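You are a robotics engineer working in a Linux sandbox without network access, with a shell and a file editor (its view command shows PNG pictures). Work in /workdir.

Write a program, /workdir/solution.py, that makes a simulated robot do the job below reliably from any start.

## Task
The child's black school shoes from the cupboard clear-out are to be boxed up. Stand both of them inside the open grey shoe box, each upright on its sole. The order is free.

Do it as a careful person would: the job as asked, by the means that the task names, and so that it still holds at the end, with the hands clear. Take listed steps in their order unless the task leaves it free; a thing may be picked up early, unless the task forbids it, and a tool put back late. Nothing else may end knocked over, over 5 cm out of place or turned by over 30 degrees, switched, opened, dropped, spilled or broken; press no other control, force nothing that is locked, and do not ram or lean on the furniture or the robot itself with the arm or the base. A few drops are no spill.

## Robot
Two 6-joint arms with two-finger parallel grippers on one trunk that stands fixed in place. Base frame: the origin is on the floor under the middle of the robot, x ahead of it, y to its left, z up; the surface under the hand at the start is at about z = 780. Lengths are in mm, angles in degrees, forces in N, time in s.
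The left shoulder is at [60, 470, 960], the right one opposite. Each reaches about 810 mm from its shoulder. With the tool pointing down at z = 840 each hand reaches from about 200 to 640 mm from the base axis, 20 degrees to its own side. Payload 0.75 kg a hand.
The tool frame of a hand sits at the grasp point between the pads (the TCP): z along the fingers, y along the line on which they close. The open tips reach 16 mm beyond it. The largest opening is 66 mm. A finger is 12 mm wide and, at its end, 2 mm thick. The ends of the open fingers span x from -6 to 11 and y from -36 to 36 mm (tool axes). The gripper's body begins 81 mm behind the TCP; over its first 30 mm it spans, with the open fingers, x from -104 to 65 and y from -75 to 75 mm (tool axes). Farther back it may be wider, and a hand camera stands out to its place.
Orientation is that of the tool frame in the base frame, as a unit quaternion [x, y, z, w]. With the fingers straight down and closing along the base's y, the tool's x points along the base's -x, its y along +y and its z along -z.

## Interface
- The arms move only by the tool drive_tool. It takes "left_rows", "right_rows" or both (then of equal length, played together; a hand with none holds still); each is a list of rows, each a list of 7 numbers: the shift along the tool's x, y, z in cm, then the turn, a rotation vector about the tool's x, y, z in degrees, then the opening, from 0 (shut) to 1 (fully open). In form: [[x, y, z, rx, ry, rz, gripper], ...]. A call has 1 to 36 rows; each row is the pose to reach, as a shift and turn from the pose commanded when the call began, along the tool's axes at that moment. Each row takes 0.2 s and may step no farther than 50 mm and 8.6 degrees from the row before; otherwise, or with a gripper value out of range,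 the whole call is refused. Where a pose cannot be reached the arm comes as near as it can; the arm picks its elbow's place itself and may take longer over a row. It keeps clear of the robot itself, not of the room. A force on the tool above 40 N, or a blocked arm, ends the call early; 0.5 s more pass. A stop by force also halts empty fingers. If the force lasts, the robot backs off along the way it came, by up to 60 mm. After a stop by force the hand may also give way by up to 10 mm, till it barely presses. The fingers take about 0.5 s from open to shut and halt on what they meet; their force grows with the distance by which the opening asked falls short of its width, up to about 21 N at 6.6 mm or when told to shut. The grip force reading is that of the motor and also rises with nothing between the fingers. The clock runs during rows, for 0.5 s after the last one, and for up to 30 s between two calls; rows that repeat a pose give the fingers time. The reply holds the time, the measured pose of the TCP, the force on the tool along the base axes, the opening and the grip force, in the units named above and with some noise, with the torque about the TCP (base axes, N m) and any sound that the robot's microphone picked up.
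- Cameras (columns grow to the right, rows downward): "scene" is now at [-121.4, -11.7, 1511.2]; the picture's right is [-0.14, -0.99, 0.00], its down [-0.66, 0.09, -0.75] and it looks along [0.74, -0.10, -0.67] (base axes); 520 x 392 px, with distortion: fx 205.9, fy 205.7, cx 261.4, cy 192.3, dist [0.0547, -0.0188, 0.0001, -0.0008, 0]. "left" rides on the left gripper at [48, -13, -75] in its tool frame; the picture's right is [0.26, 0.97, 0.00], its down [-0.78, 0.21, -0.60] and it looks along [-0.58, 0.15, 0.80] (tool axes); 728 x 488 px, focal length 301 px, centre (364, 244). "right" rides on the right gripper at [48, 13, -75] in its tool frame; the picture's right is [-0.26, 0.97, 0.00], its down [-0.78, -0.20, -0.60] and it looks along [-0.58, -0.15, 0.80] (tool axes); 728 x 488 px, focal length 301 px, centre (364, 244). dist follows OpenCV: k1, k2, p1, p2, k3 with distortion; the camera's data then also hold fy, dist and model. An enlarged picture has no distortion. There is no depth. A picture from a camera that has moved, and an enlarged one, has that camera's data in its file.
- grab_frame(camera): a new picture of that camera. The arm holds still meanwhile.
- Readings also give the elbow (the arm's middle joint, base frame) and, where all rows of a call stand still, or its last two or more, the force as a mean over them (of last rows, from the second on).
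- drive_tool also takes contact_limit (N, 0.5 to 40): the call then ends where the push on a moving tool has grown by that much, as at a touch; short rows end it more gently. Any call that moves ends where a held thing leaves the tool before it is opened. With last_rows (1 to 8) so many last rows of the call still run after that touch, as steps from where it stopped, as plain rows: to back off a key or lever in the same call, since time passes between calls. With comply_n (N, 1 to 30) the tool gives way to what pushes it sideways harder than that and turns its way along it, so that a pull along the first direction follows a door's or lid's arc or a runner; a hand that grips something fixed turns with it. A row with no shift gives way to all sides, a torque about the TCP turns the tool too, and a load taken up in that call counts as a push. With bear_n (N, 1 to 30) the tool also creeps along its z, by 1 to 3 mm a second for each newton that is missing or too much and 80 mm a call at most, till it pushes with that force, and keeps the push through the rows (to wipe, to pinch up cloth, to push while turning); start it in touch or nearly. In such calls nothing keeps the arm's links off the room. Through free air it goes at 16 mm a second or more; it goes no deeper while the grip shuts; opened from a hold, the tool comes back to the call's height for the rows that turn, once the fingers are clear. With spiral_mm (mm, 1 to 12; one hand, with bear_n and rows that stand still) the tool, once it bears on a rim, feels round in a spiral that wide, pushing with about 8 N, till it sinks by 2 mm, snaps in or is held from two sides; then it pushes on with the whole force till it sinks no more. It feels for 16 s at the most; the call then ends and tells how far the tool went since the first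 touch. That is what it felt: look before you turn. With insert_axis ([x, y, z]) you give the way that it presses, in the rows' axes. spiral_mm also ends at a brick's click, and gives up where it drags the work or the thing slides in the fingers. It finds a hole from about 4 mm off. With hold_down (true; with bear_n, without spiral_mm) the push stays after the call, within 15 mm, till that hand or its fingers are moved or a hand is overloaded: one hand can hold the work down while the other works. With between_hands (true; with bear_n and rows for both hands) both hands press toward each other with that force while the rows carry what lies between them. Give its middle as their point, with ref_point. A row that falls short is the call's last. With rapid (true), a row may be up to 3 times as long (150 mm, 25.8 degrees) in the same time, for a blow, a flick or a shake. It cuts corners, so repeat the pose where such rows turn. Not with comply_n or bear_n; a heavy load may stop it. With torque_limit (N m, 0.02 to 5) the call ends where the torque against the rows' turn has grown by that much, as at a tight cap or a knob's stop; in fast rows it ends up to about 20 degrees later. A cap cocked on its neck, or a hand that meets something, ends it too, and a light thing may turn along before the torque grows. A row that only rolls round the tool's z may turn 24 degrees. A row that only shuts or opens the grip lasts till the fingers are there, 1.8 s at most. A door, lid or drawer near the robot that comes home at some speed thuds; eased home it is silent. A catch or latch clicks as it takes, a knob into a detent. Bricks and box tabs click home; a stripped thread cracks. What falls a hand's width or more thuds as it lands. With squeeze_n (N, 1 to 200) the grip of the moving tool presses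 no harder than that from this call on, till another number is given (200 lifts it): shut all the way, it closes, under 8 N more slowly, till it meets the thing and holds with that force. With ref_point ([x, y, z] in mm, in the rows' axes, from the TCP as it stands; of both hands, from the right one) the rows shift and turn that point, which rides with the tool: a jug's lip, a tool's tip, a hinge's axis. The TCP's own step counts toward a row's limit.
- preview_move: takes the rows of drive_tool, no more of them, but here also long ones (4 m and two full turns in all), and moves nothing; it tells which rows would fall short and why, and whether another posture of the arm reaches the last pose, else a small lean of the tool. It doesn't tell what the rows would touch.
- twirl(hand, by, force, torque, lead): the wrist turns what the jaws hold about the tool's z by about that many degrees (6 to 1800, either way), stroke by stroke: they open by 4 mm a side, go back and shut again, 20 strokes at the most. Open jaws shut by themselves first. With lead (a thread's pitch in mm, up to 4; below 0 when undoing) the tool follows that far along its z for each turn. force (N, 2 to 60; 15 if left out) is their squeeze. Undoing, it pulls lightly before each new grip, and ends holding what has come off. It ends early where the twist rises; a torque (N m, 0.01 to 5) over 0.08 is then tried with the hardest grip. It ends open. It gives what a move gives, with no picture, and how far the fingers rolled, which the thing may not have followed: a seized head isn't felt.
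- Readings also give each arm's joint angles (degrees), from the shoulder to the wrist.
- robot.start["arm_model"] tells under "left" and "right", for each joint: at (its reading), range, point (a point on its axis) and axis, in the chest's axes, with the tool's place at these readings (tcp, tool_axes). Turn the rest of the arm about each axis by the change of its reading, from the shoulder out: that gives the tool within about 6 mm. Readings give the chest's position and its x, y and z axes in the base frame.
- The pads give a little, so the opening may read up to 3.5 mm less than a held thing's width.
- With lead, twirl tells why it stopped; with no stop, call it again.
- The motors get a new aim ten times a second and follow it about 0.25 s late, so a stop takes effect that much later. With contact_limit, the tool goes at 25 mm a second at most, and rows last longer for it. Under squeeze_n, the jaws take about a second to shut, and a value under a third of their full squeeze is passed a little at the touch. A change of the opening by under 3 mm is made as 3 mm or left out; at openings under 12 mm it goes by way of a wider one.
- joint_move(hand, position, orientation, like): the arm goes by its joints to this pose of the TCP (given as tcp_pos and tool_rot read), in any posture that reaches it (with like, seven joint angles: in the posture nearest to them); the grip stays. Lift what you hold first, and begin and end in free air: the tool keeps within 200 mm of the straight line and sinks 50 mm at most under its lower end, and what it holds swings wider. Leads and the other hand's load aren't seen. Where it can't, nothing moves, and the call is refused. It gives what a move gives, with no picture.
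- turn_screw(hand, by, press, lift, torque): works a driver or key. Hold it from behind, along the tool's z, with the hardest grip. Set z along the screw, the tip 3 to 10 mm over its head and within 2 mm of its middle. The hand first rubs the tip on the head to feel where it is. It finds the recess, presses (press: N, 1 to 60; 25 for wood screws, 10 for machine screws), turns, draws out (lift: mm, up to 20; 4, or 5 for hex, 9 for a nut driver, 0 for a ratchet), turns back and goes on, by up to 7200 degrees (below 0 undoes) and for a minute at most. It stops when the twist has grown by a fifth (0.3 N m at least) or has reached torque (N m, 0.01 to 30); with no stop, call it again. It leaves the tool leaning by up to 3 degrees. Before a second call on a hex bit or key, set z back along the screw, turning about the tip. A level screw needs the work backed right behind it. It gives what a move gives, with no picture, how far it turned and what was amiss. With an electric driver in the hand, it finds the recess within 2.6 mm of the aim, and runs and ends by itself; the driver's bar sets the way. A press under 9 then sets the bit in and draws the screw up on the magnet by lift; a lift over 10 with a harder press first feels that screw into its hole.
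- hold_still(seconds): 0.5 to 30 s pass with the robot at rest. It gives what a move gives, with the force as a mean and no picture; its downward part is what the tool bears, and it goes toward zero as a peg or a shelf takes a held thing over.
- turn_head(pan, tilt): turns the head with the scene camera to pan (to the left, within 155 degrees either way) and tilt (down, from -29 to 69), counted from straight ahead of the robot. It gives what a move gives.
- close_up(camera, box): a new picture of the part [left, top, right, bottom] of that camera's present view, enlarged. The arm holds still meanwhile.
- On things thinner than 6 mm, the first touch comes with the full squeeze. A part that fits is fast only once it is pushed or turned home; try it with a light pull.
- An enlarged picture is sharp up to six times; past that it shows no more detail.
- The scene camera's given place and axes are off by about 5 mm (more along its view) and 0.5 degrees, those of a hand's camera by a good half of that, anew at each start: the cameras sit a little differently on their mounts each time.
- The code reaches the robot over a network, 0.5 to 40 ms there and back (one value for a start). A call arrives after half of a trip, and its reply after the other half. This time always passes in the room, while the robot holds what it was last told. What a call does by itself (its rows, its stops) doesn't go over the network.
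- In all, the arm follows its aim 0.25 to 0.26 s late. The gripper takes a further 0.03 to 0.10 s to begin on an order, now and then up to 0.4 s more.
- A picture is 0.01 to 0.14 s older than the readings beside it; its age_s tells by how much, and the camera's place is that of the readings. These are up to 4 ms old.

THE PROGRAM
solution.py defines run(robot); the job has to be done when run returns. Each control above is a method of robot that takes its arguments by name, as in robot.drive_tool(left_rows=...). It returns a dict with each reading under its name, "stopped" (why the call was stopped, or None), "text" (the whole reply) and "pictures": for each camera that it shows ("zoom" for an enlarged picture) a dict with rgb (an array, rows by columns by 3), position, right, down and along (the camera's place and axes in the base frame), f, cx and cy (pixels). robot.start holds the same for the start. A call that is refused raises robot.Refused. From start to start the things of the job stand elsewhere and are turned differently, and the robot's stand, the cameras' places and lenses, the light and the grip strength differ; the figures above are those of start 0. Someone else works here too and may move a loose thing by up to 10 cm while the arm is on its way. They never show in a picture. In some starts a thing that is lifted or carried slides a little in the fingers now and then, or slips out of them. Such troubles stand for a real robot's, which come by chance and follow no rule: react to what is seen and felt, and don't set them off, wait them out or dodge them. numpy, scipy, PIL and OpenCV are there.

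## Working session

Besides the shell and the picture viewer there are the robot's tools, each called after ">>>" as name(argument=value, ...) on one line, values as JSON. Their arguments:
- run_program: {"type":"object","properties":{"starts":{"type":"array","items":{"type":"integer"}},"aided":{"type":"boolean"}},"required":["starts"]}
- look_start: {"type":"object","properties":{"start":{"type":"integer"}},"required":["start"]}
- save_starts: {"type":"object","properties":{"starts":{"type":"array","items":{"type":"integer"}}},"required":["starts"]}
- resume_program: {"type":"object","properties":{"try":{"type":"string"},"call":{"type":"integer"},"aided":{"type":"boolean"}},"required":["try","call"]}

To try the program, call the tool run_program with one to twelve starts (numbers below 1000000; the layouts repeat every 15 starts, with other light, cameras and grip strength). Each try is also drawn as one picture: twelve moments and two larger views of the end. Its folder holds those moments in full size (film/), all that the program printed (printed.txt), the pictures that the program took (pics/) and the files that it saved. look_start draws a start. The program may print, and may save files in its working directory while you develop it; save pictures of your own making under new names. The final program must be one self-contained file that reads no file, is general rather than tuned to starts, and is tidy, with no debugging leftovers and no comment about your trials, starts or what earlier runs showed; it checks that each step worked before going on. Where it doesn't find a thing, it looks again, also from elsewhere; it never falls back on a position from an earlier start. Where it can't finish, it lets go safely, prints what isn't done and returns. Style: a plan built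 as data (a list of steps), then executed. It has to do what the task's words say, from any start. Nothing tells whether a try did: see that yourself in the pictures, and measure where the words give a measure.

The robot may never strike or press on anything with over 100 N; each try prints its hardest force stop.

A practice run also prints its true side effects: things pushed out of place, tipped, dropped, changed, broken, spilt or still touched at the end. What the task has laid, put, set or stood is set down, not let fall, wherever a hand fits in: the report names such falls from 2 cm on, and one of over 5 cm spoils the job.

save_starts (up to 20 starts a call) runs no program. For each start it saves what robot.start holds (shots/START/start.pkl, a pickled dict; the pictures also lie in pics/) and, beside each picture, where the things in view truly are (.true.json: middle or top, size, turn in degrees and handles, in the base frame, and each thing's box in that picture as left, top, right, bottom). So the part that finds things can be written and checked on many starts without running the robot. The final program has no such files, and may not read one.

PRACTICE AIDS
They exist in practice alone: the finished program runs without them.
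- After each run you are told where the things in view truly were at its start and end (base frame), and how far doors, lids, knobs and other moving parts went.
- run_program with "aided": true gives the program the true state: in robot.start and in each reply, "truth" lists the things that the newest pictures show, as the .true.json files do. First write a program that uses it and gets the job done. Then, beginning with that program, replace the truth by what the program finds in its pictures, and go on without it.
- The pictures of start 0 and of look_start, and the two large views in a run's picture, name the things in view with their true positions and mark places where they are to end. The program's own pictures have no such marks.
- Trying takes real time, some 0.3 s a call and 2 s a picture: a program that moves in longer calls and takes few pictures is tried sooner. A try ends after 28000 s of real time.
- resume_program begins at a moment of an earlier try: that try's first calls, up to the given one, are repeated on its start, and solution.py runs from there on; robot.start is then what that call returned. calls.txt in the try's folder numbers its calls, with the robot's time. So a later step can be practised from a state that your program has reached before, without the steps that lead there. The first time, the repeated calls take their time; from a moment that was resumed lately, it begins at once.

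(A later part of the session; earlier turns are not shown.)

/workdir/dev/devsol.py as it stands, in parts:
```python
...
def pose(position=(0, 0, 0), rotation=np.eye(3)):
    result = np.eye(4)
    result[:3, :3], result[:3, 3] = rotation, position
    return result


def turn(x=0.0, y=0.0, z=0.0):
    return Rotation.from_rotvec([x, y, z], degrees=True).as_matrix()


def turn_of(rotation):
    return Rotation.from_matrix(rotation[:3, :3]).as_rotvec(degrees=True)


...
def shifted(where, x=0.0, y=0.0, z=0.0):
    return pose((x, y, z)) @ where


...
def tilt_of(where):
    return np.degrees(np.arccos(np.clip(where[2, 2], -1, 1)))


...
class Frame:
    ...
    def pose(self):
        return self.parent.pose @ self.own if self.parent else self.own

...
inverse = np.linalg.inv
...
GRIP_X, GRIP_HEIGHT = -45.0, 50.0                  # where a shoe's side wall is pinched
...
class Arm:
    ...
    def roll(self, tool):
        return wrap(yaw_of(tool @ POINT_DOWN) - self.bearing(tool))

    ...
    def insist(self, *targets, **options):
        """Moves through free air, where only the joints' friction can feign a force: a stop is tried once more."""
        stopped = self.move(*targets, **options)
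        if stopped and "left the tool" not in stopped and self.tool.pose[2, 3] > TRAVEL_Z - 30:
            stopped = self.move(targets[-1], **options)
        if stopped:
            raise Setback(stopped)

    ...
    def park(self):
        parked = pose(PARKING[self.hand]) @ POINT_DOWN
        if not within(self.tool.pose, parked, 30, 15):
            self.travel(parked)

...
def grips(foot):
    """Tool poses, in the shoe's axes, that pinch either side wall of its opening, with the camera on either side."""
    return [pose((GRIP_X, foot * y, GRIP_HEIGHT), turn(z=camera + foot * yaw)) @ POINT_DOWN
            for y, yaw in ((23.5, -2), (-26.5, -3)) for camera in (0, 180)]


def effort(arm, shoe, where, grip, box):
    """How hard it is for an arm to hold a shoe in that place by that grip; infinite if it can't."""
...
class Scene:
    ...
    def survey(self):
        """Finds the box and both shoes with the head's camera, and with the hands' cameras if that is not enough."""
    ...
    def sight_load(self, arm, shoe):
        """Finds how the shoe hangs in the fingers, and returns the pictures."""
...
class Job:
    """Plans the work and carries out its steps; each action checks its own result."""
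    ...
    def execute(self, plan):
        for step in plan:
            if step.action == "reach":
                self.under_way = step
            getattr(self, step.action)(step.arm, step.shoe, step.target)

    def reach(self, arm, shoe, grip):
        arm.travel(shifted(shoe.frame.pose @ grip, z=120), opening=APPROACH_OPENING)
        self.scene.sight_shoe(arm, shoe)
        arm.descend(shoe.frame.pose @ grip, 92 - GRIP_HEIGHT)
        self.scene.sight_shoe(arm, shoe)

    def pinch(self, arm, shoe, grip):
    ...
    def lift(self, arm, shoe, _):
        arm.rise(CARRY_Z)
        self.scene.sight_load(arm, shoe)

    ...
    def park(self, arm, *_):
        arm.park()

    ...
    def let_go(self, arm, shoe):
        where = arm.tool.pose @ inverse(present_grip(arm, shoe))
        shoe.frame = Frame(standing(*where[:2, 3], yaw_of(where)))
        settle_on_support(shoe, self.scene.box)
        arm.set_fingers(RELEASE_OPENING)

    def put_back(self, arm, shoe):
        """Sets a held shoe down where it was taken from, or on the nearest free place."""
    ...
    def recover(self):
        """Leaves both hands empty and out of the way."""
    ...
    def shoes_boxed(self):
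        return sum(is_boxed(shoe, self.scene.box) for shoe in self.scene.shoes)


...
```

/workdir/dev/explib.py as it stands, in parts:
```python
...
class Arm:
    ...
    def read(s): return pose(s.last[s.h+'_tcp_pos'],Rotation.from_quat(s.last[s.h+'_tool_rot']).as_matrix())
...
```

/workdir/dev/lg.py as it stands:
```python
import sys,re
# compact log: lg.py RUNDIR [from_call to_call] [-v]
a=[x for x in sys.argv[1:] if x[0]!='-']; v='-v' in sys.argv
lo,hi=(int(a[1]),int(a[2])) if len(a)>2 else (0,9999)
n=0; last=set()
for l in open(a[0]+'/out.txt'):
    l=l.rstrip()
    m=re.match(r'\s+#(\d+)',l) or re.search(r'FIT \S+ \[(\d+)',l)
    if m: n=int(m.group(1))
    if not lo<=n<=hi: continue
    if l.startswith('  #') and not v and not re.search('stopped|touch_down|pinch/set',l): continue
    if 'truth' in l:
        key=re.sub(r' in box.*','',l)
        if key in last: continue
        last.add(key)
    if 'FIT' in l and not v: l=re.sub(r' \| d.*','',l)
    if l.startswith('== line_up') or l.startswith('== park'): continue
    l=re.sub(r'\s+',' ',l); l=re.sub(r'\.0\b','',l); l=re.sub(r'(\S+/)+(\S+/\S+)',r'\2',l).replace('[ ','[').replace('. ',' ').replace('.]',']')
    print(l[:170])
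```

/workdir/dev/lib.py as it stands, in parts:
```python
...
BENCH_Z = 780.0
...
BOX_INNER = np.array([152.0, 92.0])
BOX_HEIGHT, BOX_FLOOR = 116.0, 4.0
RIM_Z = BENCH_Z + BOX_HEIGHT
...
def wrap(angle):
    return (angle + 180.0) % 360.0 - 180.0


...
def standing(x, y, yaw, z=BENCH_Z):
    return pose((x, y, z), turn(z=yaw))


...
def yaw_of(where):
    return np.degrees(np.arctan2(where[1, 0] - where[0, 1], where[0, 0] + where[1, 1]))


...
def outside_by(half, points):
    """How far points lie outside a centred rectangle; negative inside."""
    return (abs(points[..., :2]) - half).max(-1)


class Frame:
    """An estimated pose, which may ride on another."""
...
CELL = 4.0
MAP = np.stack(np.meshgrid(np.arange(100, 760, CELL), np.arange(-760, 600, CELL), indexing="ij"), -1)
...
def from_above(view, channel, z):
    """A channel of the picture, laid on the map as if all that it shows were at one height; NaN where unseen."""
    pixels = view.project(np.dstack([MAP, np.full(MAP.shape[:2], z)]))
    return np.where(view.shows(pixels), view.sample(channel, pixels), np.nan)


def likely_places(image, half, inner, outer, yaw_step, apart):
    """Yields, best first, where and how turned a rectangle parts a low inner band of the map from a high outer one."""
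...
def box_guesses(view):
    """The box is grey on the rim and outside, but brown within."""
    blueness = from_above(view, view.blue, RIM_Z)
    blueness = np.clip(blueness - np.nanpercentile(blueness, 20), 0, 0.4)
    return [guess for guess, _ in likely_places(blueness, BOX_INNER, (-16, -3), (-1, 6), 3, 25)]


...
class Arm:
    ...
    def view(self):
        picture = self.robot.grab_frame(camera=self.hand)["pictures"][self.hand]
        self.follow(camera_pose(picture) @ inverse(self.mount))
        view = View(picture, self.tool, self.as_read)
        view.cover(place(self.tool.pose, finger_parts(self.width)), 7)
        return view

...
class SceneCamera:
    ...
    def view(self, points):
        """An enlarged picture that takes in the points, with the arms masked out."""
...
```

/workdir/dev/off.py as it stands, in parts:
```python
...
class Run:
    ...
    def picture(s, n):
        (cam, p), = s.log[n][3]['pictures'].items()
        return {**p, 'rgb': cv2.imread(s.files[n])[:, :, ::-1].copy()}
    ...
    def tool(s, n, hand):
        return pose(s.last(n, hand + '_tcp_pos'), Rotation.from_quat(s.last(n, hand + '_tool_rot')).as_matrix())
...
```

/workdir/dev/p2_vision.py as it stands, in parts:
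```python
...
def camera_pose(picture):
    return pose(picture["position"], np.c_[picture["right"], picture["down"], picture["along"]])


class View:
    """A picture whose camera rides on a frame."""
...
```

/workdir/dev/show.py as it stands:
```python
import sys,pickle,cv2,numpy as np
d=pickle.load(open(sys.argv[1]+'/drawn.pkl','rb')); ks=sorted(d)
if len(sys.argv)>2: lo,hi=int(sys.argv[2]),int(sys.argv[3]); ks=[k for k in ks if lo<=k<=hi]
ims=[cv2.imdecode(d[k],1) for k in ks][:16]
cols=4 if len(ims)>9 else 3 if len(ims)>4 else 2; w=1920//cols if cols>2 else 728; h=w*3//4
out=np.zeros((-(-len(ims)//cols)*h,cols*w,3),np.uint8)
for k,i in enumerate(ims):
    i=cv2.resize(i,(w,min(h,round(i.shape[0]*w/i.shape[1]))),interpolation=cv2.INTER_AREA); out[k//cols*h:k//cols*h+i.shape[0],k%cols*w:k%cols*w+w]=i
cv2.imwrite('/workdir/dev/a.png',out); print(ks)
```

```bash
cd /workdir/dev; for s in 2 3 9 14; do echo "=== $s"; python3 lg.py ../runs/010_start$s -v | grep -E "== (pinch|recover)|pinch/set|set_fingers/drive.* 3[0-9]\.|rise/move|move/drive.*left the tool|SETBACK|truth" | awk '/== pinch/{n++} {print n": "$0}' | grep -v "in box \[0 0\] 0 \[\]xx" | sed 's/ in box.*//' | cut -c1-125 | awk -F: '$1<=3' | head -24; done
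```

```text
=== 2
:  truth [396, 269, 815] -115 0 [780, 850]
:  truth [341, -446, 815] -160 0 [780, 850]
1: == pinch right -1 [-25 -23.5 38 ] yaw -178 tilt 0
1:  #28 t=22.3 set_fingers/drive right 3 [355.4 -419.7 819.7] F [7.1, 3.6, 14.9] w 4.2 32.7
1:  truth [343, -451, 818] -160 5 [778, 857]
1:  #30 t=25.5 move/drive right 10 [355.5 -420.3 1031 ] F [3.5, 0, 3.7] w 0 25.1 stopped in row 10 (right hand): the held thi
1: !!!! SETBACK the shoe slipped out of the fingers
1:  truth [391, -378, 815] -168 0 [780, 850]
1: == recover
2: == pinch left 1 [-25 -26.5 50 ] yaw -3 tilt 0
2:  #53 t=44.3 set_fingers/drive left 3 [380.7 306.2 828.1] F [1.1, 1.6, 10.9] w 3.4 33.1
2:  truth [398, 268, 816] -114 2 [779, 854]
2:  truth [400, 270, 1006] -112 1 [969, 1043]
2:  truth [395, 268, 815] -111 0 [780, 850]
3: == pinch right -1 [-45 26.5 50 ] yaw -177 tilt 0
3:  #97 t=87 set_fingers/drive right 3 [438.7 -400.5 831.6] F [6.2, -0.5, 10] w 3.4 33.1
3:  truth [391, -376, 816] -170 2 [779, 853]
3:  truth [392, -374, 1009] -171 3 [970, 1048]
3:  truth [396, -375, 815] -168 0 [780, 850]
=== 3
:  truth [534, 212, 815] 95 0 [780, 850]
:  truth [383, -509, 815] -75 0 [780, 850]
1: == pinch right -1 [-25 -23.5 38 ] yaw 2 tilt 0
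1:  #35 t=25.8 set_fingers/drive right 3 [350.3 -493.2 813.7] F [-1.4, 0.6, 10.9] w 4.2 32.8
1:  truth [382, -509, 817] -75 4 [779, 855]
1:  #37 t=28.6 move/drive right 10 [347.3 -491.8 967.3] F [2.6, -0.5, 2.5] w 0 26 stopped in row 8 (right hand): the held thi
1: !!!! SETBACK the shoe slipped out of the fingers
1:  truth [367, -474, 815] -74 0 [780, 850]
1: == recover
1: !!!! SETBACK the way down was not free
1: == recover
2: == pinch right -1 [-45 26.5 50 ] yaw 3 tilt 0
2:  #84 t=66 set_fingers/drive right 3 [380.8 -426.9 824.8] F [-0.8, -0.7, 5.9] w 3 33.2
2: !!!! SETBACK the shoe is not in the fingers as it should be
2:  truth [357, -473, 815] -80 1 [780, 851]
2: == recover
2:  truth [356, -473, 815] -79 0 [780, 850]
3: == pinch left 1 [-45 23.5 38 ] yaw 178 tilt 0
3:  #105 t=86 set_fingers/drive left 3 [517.6 161.6 816 ] F [-10.1, 6.8, 4.2] w 3.6 32.9
3:  truth [540, 211, 815] 93 0 [780, 850]
3:  truth [539, 212, 1010] 90 9 [961, 1059]
3:  truth [532, 212, 815] 96 0 [780, 850]
=== 9
:  truth [345, 307, 815] -21 0 [780, 850]
:  truth [360, -391, 815] 151 0 [780, 850]
1: == pinch right -1 [-25 -23.5 38 ] yaw -178 tilt 0
1:  #30 t=22.3 set_fingers/drive right 3 [395.3 -384.1 815.8] F [-0.2, 1.3, 6.2] w 4.4 32.9
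1:  truth [359, -395, 817] 151 3 [779, 855]
1:  #32 t=25.3 move/drive right 10 [392.4 -382.7 994.8] F [4.4, 2.4, 1.2] w 0 25.8 stopped in row 9 (right hand): the held th
1: !!!! SETBACK the shoe slipped out of the fingers
1:  truth [381, -393, 815] 149 0 [780, 850]
1: == recover
2: == pinch left 1 [-25 -26.5 50 ] yaw -3 tilt 0
2:  #57 t=43 set_fingers/drive left 3 [313.4 289.8 831 ] F [-5.1, 1.3, 5.4] w 3.7 33.2
2:  truth [347, 312, 817] -20 4 [779, 856]
2:  #59 t=45.2 move/drive left 9 [310.3 293.4 933.2] F [3.2, -1.6, 2.9] w 0 26.3 stopped in row 5 (left hand): the held thing
2: !!!! SETBACK the shoe slipped out of the fingers
2:  truth [325, 310, 815] -26 0 [780, 850]
2: == recover
3: == pinch right -1 [-45 26.5 50 ] yaw -177 tilt 0
3:  #84 t=63.3 set_fingers/drive right 3 [406.1 -441.7 828.4] F [6.3, 0.5, 11.7] w 3.1 32.8
3:  truth [384, -391, 816] 147 1 [780, 852]
3:  #86 t=66.5 move/drive right 9 [405.5 -441.2 1026.6] F [-2.4, -0.4, -1.8] w 0 26.1 stopped in row 9 (right hand): the held
3: !!!! SETBACK the shoe slipped out of the fingers
3:  truth [458, -482, 830] 140 14 [769, 890]
3: == recover
=== 14
: !!!! SETBACK the shoe is not where it should be
:  truth [386, 205, 815] -124 0 [780, 850]
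:  truth [347, -326, 815] 62 0 [780, 850]
: == recover
1: == pinch left 1 [-25 -26.5 38 ] yaw -3 tilt 0
1:  #48 t=39.2 set_fingers/drive left 3 [374.6 237.1 813.7] F [-2.9, 1.5, 9.8] w 4.3 33.4
1:  truth [387, 200, 817] -127 3 [779, 854]
1:  truth [393, 204, 987] -129 9 [936, 1037]
1:  #53 t=44 move/drive left 10 [379.9 294.3 1027.5] F [0.6, -1.1, 0.5] w 0 25.8 stopped in row 3 (left hand): the held thing
1: == recover
1:  truth [487, 191, 815] -117 96 [758, 873]
2: == pinch right -1 [-25 26.5 50 ] yaw 3 tilt 0
2:  #75 t=63.5 set_fingers/drive right 3 [311.5 -330.4 827.5] F [-2.9, -1.8, 8] w 3.9 33.2
2:  truth [351, -326, 817] 64 4 [779, 855]
2:  truth [349, -331, 1018] 59 5 [979, 1058]
2: !!!! SETBACK the way down was not free
2:  truth [340, -317, 815] 60 0 [780, 850]
2: == recover
2: !!!! SETBACK the way down was not free
2: == recover
3: == pinch right -1 [-25 26.5 38 ] yaw 3 tilt 0
3:  #159 t=148.3 set_fingers/drive right 3 [307 -320.7 814.2] F [-0.3, 1.4, 10.3] w 4.7 32.6
3:  truth [346, -316, 817] 64 3 [779, 854]
3:  truth [344, -319, 1026] 57 5 [983, 1068]
```

```bash
cd /workdir/dev; python3 - <<'EOF'
from off import *
for s in (2,3,9,14):
    r=Run(f'010_start{s}'); print('==',s)
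    for i,(n,who,kw,rep) in enumerate(r.log):
        if n=='drive_tool' and (rep['stopped'] and 'left the' in rep['stopped']):
            h='left' if 'left_rows' in kw else 'right'
            j=i-1
            while r.log[j][0]!='drive_tool': j-=1
            print(i,who[:30],h,len(kw[h+'_rows']),'dt',round(rep['t']-r.log[j][3]['t'],1),'z',r.log[j][3][h+'_tcp_pos'][2],'->',rep[h+'_tcp_pos'][2],'w0',r.log[j][3][h+'_grip_width'],rep['stopped'][:20],[l for l in rep['text'].split('\n') if 'thud' in l or 'hear' in l or 'sound' in l])
        elif n=='drive_tool' and 'descend' in who:
            h='left' if 'left_rows' in kw else 'right'
            if rep[h+'_wrist_force'][2]>18: print(i,who[:40],h,rep[h+'_tcp_pos'],rep[h+'_wrist_force'],rep[h+'_grip_width'])
EOF
```

```text
== 2
30 lift/rise/move/drive right 10 dt 3.2 z 819.7 -> 1031.0 w0 4.2 stopped in row 10 (r []
274 lift/rise/move/drive left 9 dt 2.1 z 828.1 -> 912.4 w0 3.6 stopped in row 5 (le []
== 3
37 lift/rise/move/drive right 10 dt 2.8 z 813.7 -> 967.3 w0 4.2 stopped in row 8 (ri []
61 reach/descend/move/drive left [566.4, 189.2, 873.9] [12.4, -8.7, 18.5] 33.0
152 pinch/descend/move/drive left [565.1, 187.0, 873.0] [-7.5, 0.9, 19.2] 33.4
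== 9
32 lift/rise/move/drive right 10 dt 3.0 z 815.8 -> 994.8 w0 4.4 stopped in row 9 (ri []
59 lift/rise/move/drive left 9 dt 2.2 z 831.0 -> 933.2 w0 3.7 stopped in row 5 (le []
86 lift/rise/move/drive right 9 dt 3.2 z 828.4 -> 1026.6 w0 3.1 stopped in row 9 (ri []
== 14
53 insist/move/drive left 10 dt 2.1 z 1023.2 -> 1027.5 w0 4.7 stopped in row 3 (le ['heard: thud']
118 reach/descend/move/drive left [452.5, 260.2, 1248.2] [19.6, -8.5, 19.8] 33.1
140 reach/descend/move/drive left [465.3, 259.6, 1234.3] [19.8, -9.6, 19.9] 33.1
208 reach/descend/move/drive left [428.5, 255.2, 1363.5] [12.9, -7.9, 20.9] 33.1
```

```bash
cd /workdir/dev; cat > exp_a.py <<'EOF'

_full = _run
def cycle(job, foot, gx, gh, wall, carry=True):
    global GRIP_X, GRIP_HEIGHT
    keep = GRIP_X, GRIP_HEIGHT; GRIP_X, GRIP_HEIGHT = gx, gh
    try:
        job.scene.survey()
        shoe = [s for s in job.scene.shoes if s.foot == foot][0]
        if tilt_of(shoe.frame.pose) > 20: print('fallen'); return
        arm = job.arms[0 if shoe.frame.pose[1, 3] > -50 else 1]
        g = grips(shoe.foot)
        grip = min([x for x in (g[2:] if wall else g[:2])], key=lambda g: abs(arm.roll(shoe.frame.pose @ g)) + 20 * effort(arm, shoe, shoe.frame.pose, g, job.scene.box))
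        job.reach(arm, shoe, grip); job.pinch(arm, shoe, grip); w0 = arm.width
        def rep(tag):
            held = inverse(arm.tool.pose) @ shoe.frame.pose
            print(foot, (gx, gh), 'y', grip[1, 3], tag, 'w', w0, arm.width, 'pinch', shoe.frame.parent.own[:3, 3], turn_of(shoe.frame.parent.own))
        job.lift(arm, shoe, None); rep('lift')
        if carry:
            here = arm.tool.pose
            arm.insist(shifted(here, y=150 if arm.hand == 'left' else -150) @ pose(rotation=turn(z=-40 * np.sign(-arm.roll(here)))), here)
            job.scene.sight_load(arm, shoe); rep('carry')
        job.put_back(arm, shoe); job.let_go(arm, shoe); arm.park()
    except Setback as e:
        print(foot, (gx, gh), 'SETBACK', e, 'z', arm.tool.pose[2, 3].round()); job.recover()
    finally: GRIP_X, GRIP_HEIGHT = keep
EOF
cat devsol.py exp_a.py - > ../solution.py <<'EOF'
def _run(robot):
    job = Job(robot); cycle(job, -1, -25, 38, 0, False)
    for _ in range(6):
        try:
            plan = job.plan()
            if not plan: break
            job.execute(plan)
        except Setback as e:
            print('Setback', e); job.recover()
    print('boxed', job.shoes_boxed())
EOF
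```

```text
(no output)
```

>>> run_program(starts=[2,3,9], aided=true)

```text
start 2: the program ran to its end; ended at 180 s after 178 calls; force stops 0; side effects: none; picture: runs/011_start2/film.png
truly, at the start (base frame, mm): school shoe middle [396.0, 269.0, 815.0], turned -115.0 degrees; shoe box top [388.0, -149.0, 784.0], turned -173.0 degrees; school shoe middle [341.0, -446.0, 815.0], turned -160.0 degrees; shoe box middle [388.0, -149.0, 838.0], turned -173.0 degrees; trainer middle [645.0, -396.0, 836.0], turned 179.0 degrees; trainer middle [645.0, -509.0, 836.0], turned -178.0 degrees; keep box middle [790.0, -165.0, 865.0], turned -90.0 degrees; smooth leather loafer middle [650.0, -641.0, 823.0], turned 179.0 degrees
truly, at the end (base frame, mm): school shoe middle [420.0, -105.0, 819.0], turned 1.0 degrees; shoe box top [390.0, -150.0, 784.0], turned -173.0 degrees; school shoe middle [364.0, -187.0, 819.0], turned 179.0 degrees
-1 (-25, 38) SETBACK the shoe slipped out of the fingers z 1027.0
boxed 2

start 3: the program ran to its end; ended at 211 s after 242 calls; force stops 0; side effects: none; picture: runs/011_start3/film.png
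truly, at the start (base frame, mm): school shoe middle [534.0, 212.0, 815.0], turned 95.0 degrees; shoe box top [420.0, -52.0, 784.0], turned -7.0 degrees; school shoe middle [383.0, -509.0, 815.0], turned -75.0 degrees; shoe box middle [420.0, -52.0, 838.0], turned -7.0 degrees; trainer middle [695.0, -396.0, 836.0], turned 179.0 degrees; trainer middle [695.0, -509.0, 836.0], turned -178.0 degrees; keep box middle [840.0, -165.0, 865.0], turned -90.0 degrees; smooth leather loafer middle [700.0, -641.0, 823.0], turned 179.0 degrees
truly, at the end (base frame, mm): school shoe middle [381.0, -72.0, 819.0], turned -24.0 degrees; shoe box top [426.0, -55.0, 784.0], turned -8.0 degrees; school shoe middle [464.0, -16.0, 819.0], turned -17.0 degrees
-1 (-25, 38) SETBACK the shoe slipped out of the fingers z 1028.0
Setback the box was not found
Setback the box was not found
Setback the box was not found
Setback the box was not found
Setback the box was not found
boxed 2

start 9: the program ran to its end; ended at 213 s after 246 calls; force stops 0; side effects: none; picture: runs/011_start9/film.png
truly, at the start (base frame, mm): school shoe middle [345.0, 307.0, 815.0], turned -21.0 degrees; shoe box top [407.0, 14.0, 784.0], turned -105.0 degrees; school shoe middle [360.0, -391.0, 815.0], turned 151.0 degrees; shoe box middle [407.0, 14.0, 838.0], turned -105.0 degrees; trainer middle [645.0, -296.0, 836.0], turned 179.0 degrees
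truly, at the end (base frame, mm): school shoe middle [363.0, -12.0, 819.0], turned -98.0 degrees; shoe box top [408.0, 5.0, 784.0], turned -105.0 degrees; school shoe middle [456.0, 27.0, 819.0], turned 82.0 degrees
-1 (-25, 38) y -23.5 lift w 4.4 3.7 pinch [0.5 0.4 0.4] [ 1.5  0.9 -2.3]
Setback the shoe is not where it should be
Setback the box was not found
Setback the box was not found
Setback the box was not found
Setback the box was not found
boxed 2
```

```bash
cd /workdir/dev; cat devsol.py exp_a.py - > ../solution.py <<'EOF'
def _run(robot):
    job = Job(robot); cycle(job, -1, -45, 50, 0, False); cycle(job, 1, -45, 50, 0, False)
EOF
```

```text
(no output)
```

>>> run_program(starts=[2,3,9], aided=true)

```text
start 2: the program ran to its end; ended at 87 s after 87 calls; force stops 0; side effects: none; picture: runs/012_start2/film.png
truly, at the start (base frame, mm): school shoe middle [396.0, 269.0, 815.0], turned -115.0 degrees; shoe box top [388.0, -149.0, 784.0], turned -173.0 degrees; school shoe middle [341.0, -446.0, 815.0], turned -160.0 degrees; shoe box middle [388.0, -149.0, 838.0], turned -173.0 degrees; trainer middle [645.0, -396.0, 836.0], turned 179.0 degrees; trainer middle [645.0, -509.0, 836.0], turned -178.0 degrees; keep box middle [790.0, -165.0, 865.0], turned -90.0 degrees; smooth leather loafer middle [650.0, -641.0, 823.0], turned 179.0 degrees
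truly, at the end (base frame, mm): school shoe middle [396.0, 265.0, 815.0], turned -114.0 degrees; shoe box top [388.0, -149.0, 784.0], turned -173.0 degrees; school shoe middle [343.0, -450.0, 815.0], turned -159.0 degrees
-1 (-45, 50) y -23.5 lift w 3.6 3.6 pinch [0.2 0.2 0.1] [ 0.4 -0.3 -0.2]
1 (-45, 50) y 23.5 lift w 3.9 3.9 pinch [ 0.3 -0.3  0.4] [ 0.1 -1.1  1.7]

start 3: the program ran to its end; ended at 93 s after 96 calls; force stops 0; side effects: none; picture: runs/012_start3/film.png
truly, at the start (base frame, mm): school shoe middle [534.0, 212.0, 815.0], turned 95.0 degrees; shoe box top [420.0, -52.0, 784.0], turned -7.0 degrees; school shoe middle [383.0, -509.0, 815.0], turned -75.0 degrees; shoe box middle [420.0, -52.0, 838.0], turned -7.0 degrees; trainer middle [695.0, -396.0, 836.0], turned 179.0 degrees; trainer middle [695.0, -509.0, 836.0], turned -178.0 degrees; keep box middle [840.0, -165.0, 865.0], turned -90.0 degrees; smooth leather loafer middle [700.0, -641.0, 823.0], turned 179.0 degrees
truly, at the end (base frame, mm): school shoe middle [531.0, 205.0, 815.0], turned 95.0 degrees; shoe box top [420.0, -52.0, 784.0], turned -7.0 degrees; school shoe middle [377.0, -510.0, 815.0], turned -79.0 degrees
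-1 (-45, 50) y -23.5 lift w 3.6 3.5 pinch [-1.4  1.5  2. ] [-1.3  0.9 -4.2]
1 (-45, 50) y 23.5 lift w 3.8 3.9 pinch [ 3.6 -1.6 10.1] [ -3.4 -28.1  -0.2]

start 9: the program ran to its end; ended at 66 s after 72 calls; force stops 0; side effects: none; picture: runs/012_start9/film.png
truly, at the start (base frame, mm): school shoe middle [345.0, 307.0, 815.0], turned -21.0 degrees; shoe box top [407.0, 14.0, 784.0], turned -105.0 degrees; school shoe middle [360.0, -391.0, 815.0], turned 151.0 degrees; shoe box middle [407.0, 14.0, 838.0], turned -105.0 degrees; trainer middle [645.0, -296.0, 836.0], turned 179.0 degrees
truly, at the end (base frame, mm): school shoe middle [329.0, 319.0, 815.0], turned -32.0 degrees; shoe box top [407.0, 14.0, 784.0], turned -105.0 degrees; school shoe middle [361.0, -387.0, 815.0], turned 151.0 degrees
-1 (-45, 50) y -23.5 lift w 3.7 3.7 pinch [0.4 0.3 0.4] [ 0.5  0.1 -1.6]
1 (-45, 50) SETBACK the shoe slipped out of the fingers z 1030.0
```

```bash
cd /workdir/dev; python3 lg.py ../runs/011_start3 125 165 | cut -c1-140 | tail -32; python3 show.py ../runs/011_start3 128 150
```

```text
 FIT survey/find_box [150] Box 0.21 [0.71] [424.7 -54.9 780 ] yaw -7.9 tilt 0
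 FIT survey/find_shoes [151] Shoe 1 0.81 [0.81] [379.1 -72.1 784 ] yaw -23.7 tilt 0.8
 FIT survey/find_shoes [152] Shoe -1 0.82 [0.82] [461.8 -16.7 783.7] yaw -16.2 tilt 1.4
 FIT survey/find_box [154] Box 0.35 [0.1] [424.7 -54.9 780 ] yaw -7.9 tilt 0
 FIT survey/find_box [154] Box 0.18 [0.1] [424.7 -54.9 780 ] yaw -7.9 tilt 0
 FIT survey/find_box [154] Box 0.32 [0.1] [424.7 -54.9 780 ] yaw -7.9 tilt 0
 FIT survey/find_box [154] Box 0.21 [0.1] [424.7 -54.9 780 ] yaw -7.9 tilt 0
 FIT survey/find_box [154] Box 0.23 [0.1] [424.7 -54.9 780 ] yaw -7.9 tilt 0
 FIT survey/find_box [154] Box 0.32 [0.1] [424.7 -54.9 780 ] yaw -7.9 tilt 0
 FIT survey/find_box [154] Box 0.08 [0.1] [424.7 -54.9 780 ] yaw -7.9 tilt 0
 FIT survey/find_box [154] Box 0.08 [0.1] [424.7 -54.9 780 ] yaw -7.9 tilt 0
 FIT survey/find_box [154] Box 0.23 [0.1] [424.7 -54.9 780 ] yaw -7.9 tilt 0
 FIT survey/find_box [154] Box 0.11 [0.1] [424.7 -54.9 780 ] yaw -7.9 tilt 0
 FIT survey/find_box [157] Box 0.21 [0.11] [424.7 -54.9 780 ] yaw -7.9 tilt 0
 FIT survey/find_box [157] Box 0.22 [0.11] [424.7 -54.9 780 ] yaw -7.9 tilt 0
 FIT survey/find_box [157] Box 0.22 [0.11] [424.7 -54.9 780 ] yaw -7.9 tilt 0
 FIT survey/find_box [157] Box 0.23 [0.11] [424.7 -54.9 780 ] yaw -7.9 tilt 0
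 FIT survey/find_box [157] Box 0.22 [0.11] [424.7 -54.9 780 ] yaw -7.9 tilt 0
 FIT survey/find_box [157] Box 0.11 [0.11] [424.7 -54.9 780 ] yaw -7.9 tilt 0
 FIT survey/find_box [157] Box 0.2 [0.11] [424.7 -54.9 780 ] yaw -7.9 tilt 0
 FIT survey/find_box [157] Box 0.12 [0.11] [424.7 -54.9 780 ] yaw -7.9 tilt 0
 FIT survey/find_box [157] Box 0.16 [0.11] [424.7 -54.9 780 ] yaw -7.9 tilt 0
 FIT survey/find_box [157] Box 0.15 [0.11] [424.7 -54.9 780 ] yaw -7.9 tilt 0
!!!! SETBACK the box was not found
 belief 1 [379.1 -72.1 784 ] yaw -23.7 tilt 0 in box [-42.8 -23.3 4 ] yaw -15.8 tilt 0
 belief -1 [461.8 -16.7 784 ] yaw -16.2 tilt 0 in box [31.6 42.9 4 ] yaw -8.3 tilt 0
== recover
== plan
 FIT survey/find_box [162] Box 0.21 [0.89] [424.7 -54.9 780 ] yaw -7.9 tilt 0
 FIT survey/find_box [163] Box 0.18 [0.96] [424.7 -54.9 780 ] yaw -7.9 tilt 0
 FIT survey/find_box [164] Box 0.24 [0.88] [424.7 -54.9 780 ] yaw -7.9 tilt 0
 FIT survey/find_box [165] Box 0.18 [0.57] [424.7 -54.9 780 ] yaw -7.9 tilt 0
[134, 135, 141, 142, 143, 144, 145, 146, 147, 148, 149, 150]
```

View /workdir/dev/a.png

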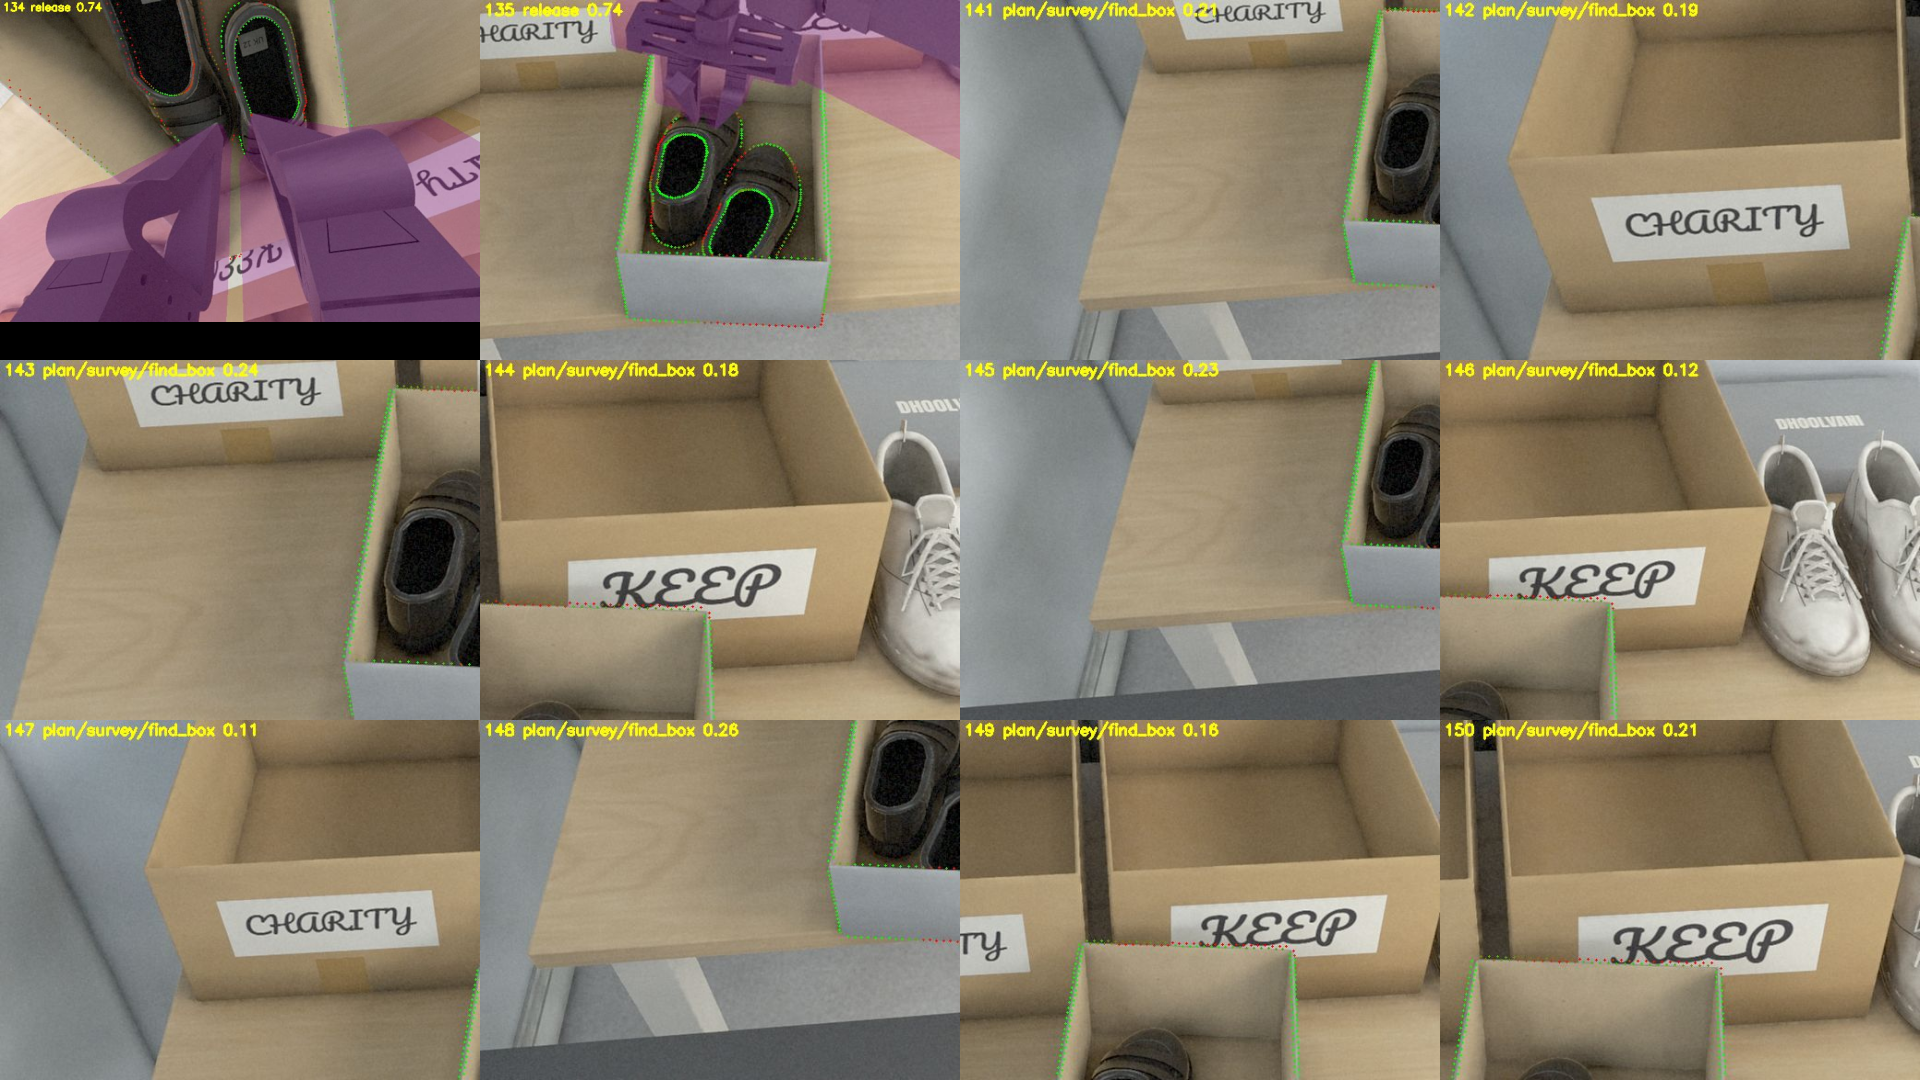

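```bash
cd /workdir/dev; cat > boxdata.py <<'EOF'
from off import *
import os
def overviews():
    out=[]
    for d in sorted(glob.glob('/workdir/runs/0*_start*')):
        name=d.split('/')[-1]
        if int(name[:3])<9 or not os.path.exists(d+'/log.pkl'): continue
        r=Run(name); boxes=[(i,t) for i,l in enumerate(r.log) for t in l[3].get('truth',[]) if t['name']=='shoe box' and 'centre' in t]
        if not boxes: continue
        last=None
        for i,(n,who,kw,rep) in enumerate(r.log):
            if n=='close_up' and ('overview' in who or 'area_view' in who) and not (i and r.log[i-1][0]=='close_up' and ('overview' in r.log[i-1][1] or 'area_view' in r.log[i-1][1])):
                t=min(boxes,key=lambda b:abs(b[0]-i))[1]
                shoes=[tuple(s['centre']) for s in rep.get('truth',[]) if s['name']=='school shoe']
                key=sum(abs(s[0]-t['centre'][0])<100 and abs(s[1]-t['centre'][1])<100 for s in shoes)
                if key!=last: out.append((name,i,key,r.picture(i),standing(*t['centre'][:2],t['yaw'])))
                last=key
    # start pictures of all layouts
    for s in range(20):
        st=pickle.load(open(f'/workdir/shots/{s}/start.pkl','rb'))
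    return out
if __name__=='__main__':
    D=overviews(); pickle.dump(D,open('boxdata.pkl','wb')); print(len(D),[(d[0][:3]+d[0][9:],d[2]) for d in D])
EOF
python3 boxdata.py; python3 - <<'EOF'
import pickle
L=pickle.load(open('/workdir/runs/003_start5/log.pkl','rb')); print(type(L),len(L))
for l in L[:12]: print(l[0],l[1] if not isinstance(l[1],dict) else '', str(l[-2])[:80] if len(l)>2 else '', [ (c,'rgb' in p) for c,p in l[-1].get('pictures',{}).items()])
EOF
```

```text
28 [('0091', 0), ('0091', 2), ('00914', 0), ('00914', 1), ('00914', 2), ('0092', 0), ('0092', 2), ('0093', 0), ('0093', 1), ('0093', 2), ('0094', 0), ('0094', 2), ('0099', 0), ('0099', 1), ('0099', 2), ('01014', 0), ('0102', 0), ('0103', 0), ('0109', 0), ('0112', 0), ('0112', 2), ('0113', 0), ('0113', 2), ('0119', 0), ('0119', 2), ('0122', 0), ('0123', 0), ('0129', 0)]
<class 'list'> 21
start  {} [('scene', True), ('right', True), ('left', True)]
drive_tool park {'left_rows': [[np.float64(1.0138834096240683), np.float64(3.479368213807747), n []
drive_tool park {'right_rows': [[np.float64(0.9466810179601998), np.float64(-3.776952350905544), []
grab_frame  {'camera': 'scene'} [('scene', True)]
close_up school shoe {'camera': 'scene', 'box': [97, 145, 200, 222]} [('zoom', True)]
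close_up school shoe {'camera': 'scene', 'box': [287, 134, 386, 209]} [('zoom', True)]
close_up shoe box {'camera': 'scene', 'box': [162, 114, 326, 238]} [('zoom', True)]
drive_tool view {'left_rows': [[np.float64(-2.142586237583568), np.float64(-2.6688497389224524), []
grab_frame view {'camera': 'left'} [('left', True)]
drive_tool view {'left_rows': [[np.float64(0.11301498141928523), np.float64(-0.31415346597778815 []
grab_frame view {'camera': 'left'} [('left', True)]
drive_tool view {'left_rows': [[np.float64(-0.17935996783535696), np.float64(0.17309805050126853 []
```

```bash
cd /workdir/dev; cat > t2.py <<'EOF'
from off import *
D=pickle.load(open('boxdata.pkl','rb'))
for s in range(1,13):
    L=pickle.load(open(f'/workdir/runs/003_start{s}/log.pkl','rb'))
    t=[t for l in L for t in l[-1].get('truth',[]) if t['name']=='shoe box' and 'centre' in t][0]
    D.append((f'003_{s}',3,0,L[3][-1]['pictures']['scene'],standing(*t['centre'][:2],t['yaw'])))
def new(view,wall=1.0,dark=0.6,inner=(-60,-4),rim=0.5):
    red,blue=(from_above(view,c,RIM_Z) for c in (view.red,view.blue))
    grey=np.clip((blue-np.nanpercentile(blue,20))/0.35,0,1)*(red>np.nanmedian(red)-dark)
    grey=np.nan_to_num(grey,nan=np.nanmean(grey)).astype(np.float32)
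    eye=view.frame.pose[:3,3]; shift=(eye[:2]-(390,-40))*BOX_HEIGHT/(eye[2]-BENCH_Z)
    offsets=np.stack(np.meshgrid(*[np.arange(-60,61)*CELL]*2,indexing='ij'),-1)
    yaws=np.arange(0,180,3); scores=[]
    for yaw in yaws:
        R=turn(z=yaw)[:2,:2]; d=outside_by(BOX_INNER,offsets@R); d2=np.min([outside_by(BOX_INNER,(offsets-k*shift)@R) for k in (.2,.4,.6,.8)],0)
        low=(d>inner[0])&(d<=inner[1]); high=(d>-1)&(d<=6); w=(d>2)&(d2<0)
        around=(np.minimum(d,np.minimum(d2,outside_by(BOX_INNER,(offsets-shift)@R)))>10)&(np.minimum(d,d2)<35)
        k=rim*high/high.sum()+wall*w/w.sum()-(rim+wall)*(0.7*low/low.sum()+0.3*around/around.sum())
        scores.append(cv2.filter2D(grey,-1,k))
    by,sc=yaws[np.argmax(scores,0)],np.max(scores,0); out=[]
    for _ in range(10):
        c=np.unravel_index(sc.argmax(),sc.shape); out.append((standing(*MAP[c],by[c]),sc[c])); sc[np.linalg.norm(MAP-MAP[c],axis=2)<25]=-9
    return out
def rank(gs,T):
    for i,g in enumerate(gs):
        if np.linalg.norm((g-T)[:2,3])<22 and abs(wrap(2*(yaw_of(g)-yaw_of(T))))<16: return i
    return 99
V=[]
for name,i,key,p,T in D:
    c=camera_pose(p); V.append(View(p,Frame(c),c))
print('old',[rank(box_guesses(v),d[4]) for v,d in zip(V,D)])
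for kw in (dict(),dict(inner=(-16,-3)),dict(rim=1.5),dict(rim=1.5,inner=(-16,-3)),dict(rim=3,inner=(-25,-3))):
    print(kw,[rank([g for g,_ in new(v,**kw)],d[4]) for v,d in zip(V,D)])
EOF
time python3 t2.py
```

```text
old [0, 5, 1, 5, 6, 0, 6, 6, 99, 99, 7, 99, 0, 2, 99, 0, 0, 5, 0, 0, 3, 6, 99, 0, 7, 0, 6, 0, 9, 0, 99, 99, 7, 99, 0, 0, 6, 99, 2, 1]
{} [1, 0, 99, 6, 4, 2, 1, 4, 2, 0, 99, 5, 9, 6, 2, 99, 2, 3, 9, 2, 0, 3, 0, 8, 2, 2, 3, 9, 99, 3, 99, 99, 99, 99, 0, 99, 99, 99, 99, 4]
{'inner': (-16, -3)} [0, 0, 99, 7, 7, 7, 4, 1, 0, 0, 99, 99, 9, 6, 2, 99, 7, 1, 9, 7, 4, 1, 0, 8, 2, 7, 1, 99, 99, 7, 99, 99, 99, 99, 1, 99, 99, 99, 99, 6]
{'rim': 1.5} [0, 0, 4, 0, 0, 0, 0, 0, 0, 0, 2, 0, 0, 0, 0, 3, 0, 0, 0, 0, 0, 0, 0, 0, 0, 0, 0, 0, 1, 0, 5, 4, 99, 4, 0, 0, 3, 6, 1, 0]
{'rim': 1.5, 'inner': (-16, -3)} [0, 0, 6, 0, 0, 0, 0, 0, 0, 0, 7, 2, 0, 0, 0, 4, 0, 0, 0, 0, 0, 0, 0, 0, 0, 0, 0, 0, 2, 1, 99, 99, 99, 99, 0, 4, 3, 99, 2, 2]
{'rim': 3, 'inner': (-25, -3)} [0, 0, 0, 0, 0, 0, 0, 0, 0, 0, 0, 0, 0, 0, 0, 0, 0, 0, 0, 0, 0, 0, 0, 0, 0, 0, 0, 0, 0, 0, 8, 4, 8, 1, 0, 0, 0, 8, 0, 0]
real	2m21.338s
user	2m19.874s
sys	0m1.572s
```

```bash
cd /workdir/dev; python3 - <<'EOF'
s=open('t2.py').read()
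a=s.index('def new'); b=s.index('def rank')
s=s[:a]+'''def new(view,sig=2.5,sat=0.04,inner=(-12,-3),outer=(-1,5),step=2):
    blue=from_above(view,view.blue,RIM_Z)
    image=np.tanh((blue-cv2.GaussianBlur(blue,(0,0),sig))/sat)
    return list(likely_places(image,BOX_INNER,inner,outer,step,25))
'''+s[b:s.index("print('old'")]+'''
for kw in (dict(),dict(sat=0.02),dict(sat=0.08),dict(sig=1.5),dict(inner=(-16,-3),outer=(-1,6),step=3)):
    R=[new(v,**kw) for v in V]
    print(kw,[rank([g for g,_ in r],d[4]) for r,d in zip(R,D)],'margin',np.round(np.sort([r[0][1]/r[1][1] for r in R])[:8]*100))
'''
open('t2.py','w').write(s)
EOF
time python3 t2.py
```

```text
{} [0, 0, 0, 0, 0, 0, 0, 0, 0, 0, 0, 1, 0, 0, 0, 0, 0, 0, 0, 0, 0, 0, 0, 0, 0, 0, 0, 0, 3, 0, 1, 1, 0, 3, 0, 2, 0, 99, 0, 0] margin [101. 101. 101. 103. 106. 106. 107. 108.]
{'sat': 0.02} [0, 0, 0, 0, 0, 0, 0, 0, 0, 0, 0, 1, 0, 0, 0, 0, 0, 0, 0, 0, 0, 0, 0, 0, 0, 0, 0, 0, 4, 0, 1, 2, 0, 4, 0, 2, 0, 99, 0, 0] margin [101. 101. 103. 103. 105. 106. 111. 112.]
{'sat': 0.08} [0, 0, 0, 0, 0, 0, 0, 0, 0, 0, 0, 0, 0, 0, 0, 0, 0, 0, 0, 0, 0, 0, 0, 0, 0, 0, 0, 0, 4, 0, 2, 2, 0, 2, 0, 1, 0, 99, 0, 0] margin [101. 101. 102. 102. 103. 105. 108. 111.]
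{'sig': 1.5} [0, 0, 0, 0, 0, 0, 0, 0, 0, 3, 0, 0, 0, 0, 0, 0, 0, 0, 0, 0, 0, 0, 0, 0, 0, 0, 0, 0, 2, 0, 0, 1, 0, 2, 0, 0, 0, 99, 0, 0] margin [100. 100. 102. 102. 102. 103. 104. 106.]
{'inner': (-16, -3), 'outer': (-1, 6), 'step': 3} [0, 0, 0, 0, 0, 0, 0, 0, 0, 1, 0, 2, 0, 0, 0, 0, 0, 0, 0, 0, 0, 0, 0, 0, 0, 0, 0, 0, 3, 0, 1, 1, 0, 2, 0, 1, 0, 7, 0, 0] margin [100. 101. 101. 103. 105. 105. 105. 105.]
real	1m30.184s
user	1m28.609s
sys	0m1.704s
```

```bash
cd /workdir/dev; python3 - <<'EOF'
s=open('t2.py').read()
s=s.replace("def new(view,sig=2.5,sat=0.04,inner=(-12,-3),outer=(-1,5),step=2):","def new(view,sig=2,sat=0.06,inner=(-12,-3),outer=(-1,5),step=2,k=0):")
s=s.replace("/sat)\n","/sat)\n    red=from_above(view,view.red,RIM_Z)\n    image=np.where(red<np.nanmedian(red)-0.9,-0.3,image)+k*np.clip((blue-np.nanpercentile(blue,20))/0.35,0,1)*(red>np.nanmedian(red)-0.9)\n")
a=s.index("for kw in")
s=s[:a]+'''
for kw in (dict(),dict(k=.5),dict(k=1)):
    R=[new(v,**kw) for v in V]
    def margin(r,T):
        ok=[np.linalg.norm((g-T)[:2,3])<70 for g,_ in r]
        return max([s for (g,s),o in zip(r,ok) if o],default=0)/max([s for (g,s),o in zip(r,ok) if not o],default=.01)
    print(kw,[rank([g for g,_ in r],d[4]) for r,d in zip(R,D)],'margin',np.round(np.sort([margin(r,d[4]) for r,d in zip(R[:28],D)])[:10]*100))
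'''
open('t2.py','w').write(s)
EOF
python3 t2.py
```

```text
{} [0, 0, 0, 0, 0, 0, 0, 0, 0, 2, 0, 1, 0, 0, 0, 0, 0, 0, 0, 0, 0, 0, 0, 0, 0, 0, 0, 0, 2, 0, 1, 1, 0, 2, 0, 0, 0, 99, 0, 0] margin [ 93.  99. 106. 107. 116. 116. 117. 124. 127. 129.]
{'k': 0.5} [0, 0, 0, 0, 0, 0, 0, 0, 0, 0, 0, 0, 0, 0, 0, 0, 0, 0, 0, 0, 0, 0, 0, 0, 0, 0, 0, 0, 2, 0, 2, 1, 0, 2, 0, 0, 0, 99, 0, 0] margin [103. 104. 112. 115. 120. 121. 126. 127. 128. 128.]
{'k': 1} [0, 0, 0, 0, 0, 0, 0, 0, 0, 0, 0, 0, 0, 0, 0, 0, 0, 0, 0, 0, 0, 0, 0, 0, 0, 0, 0, 0, 2, 0, 2, 1, 0, 3, 0, 0, 0, 99, 0, 0] margin [103. 112. 115. 122. 122. 122. 127. 129. 130. 135.]
```

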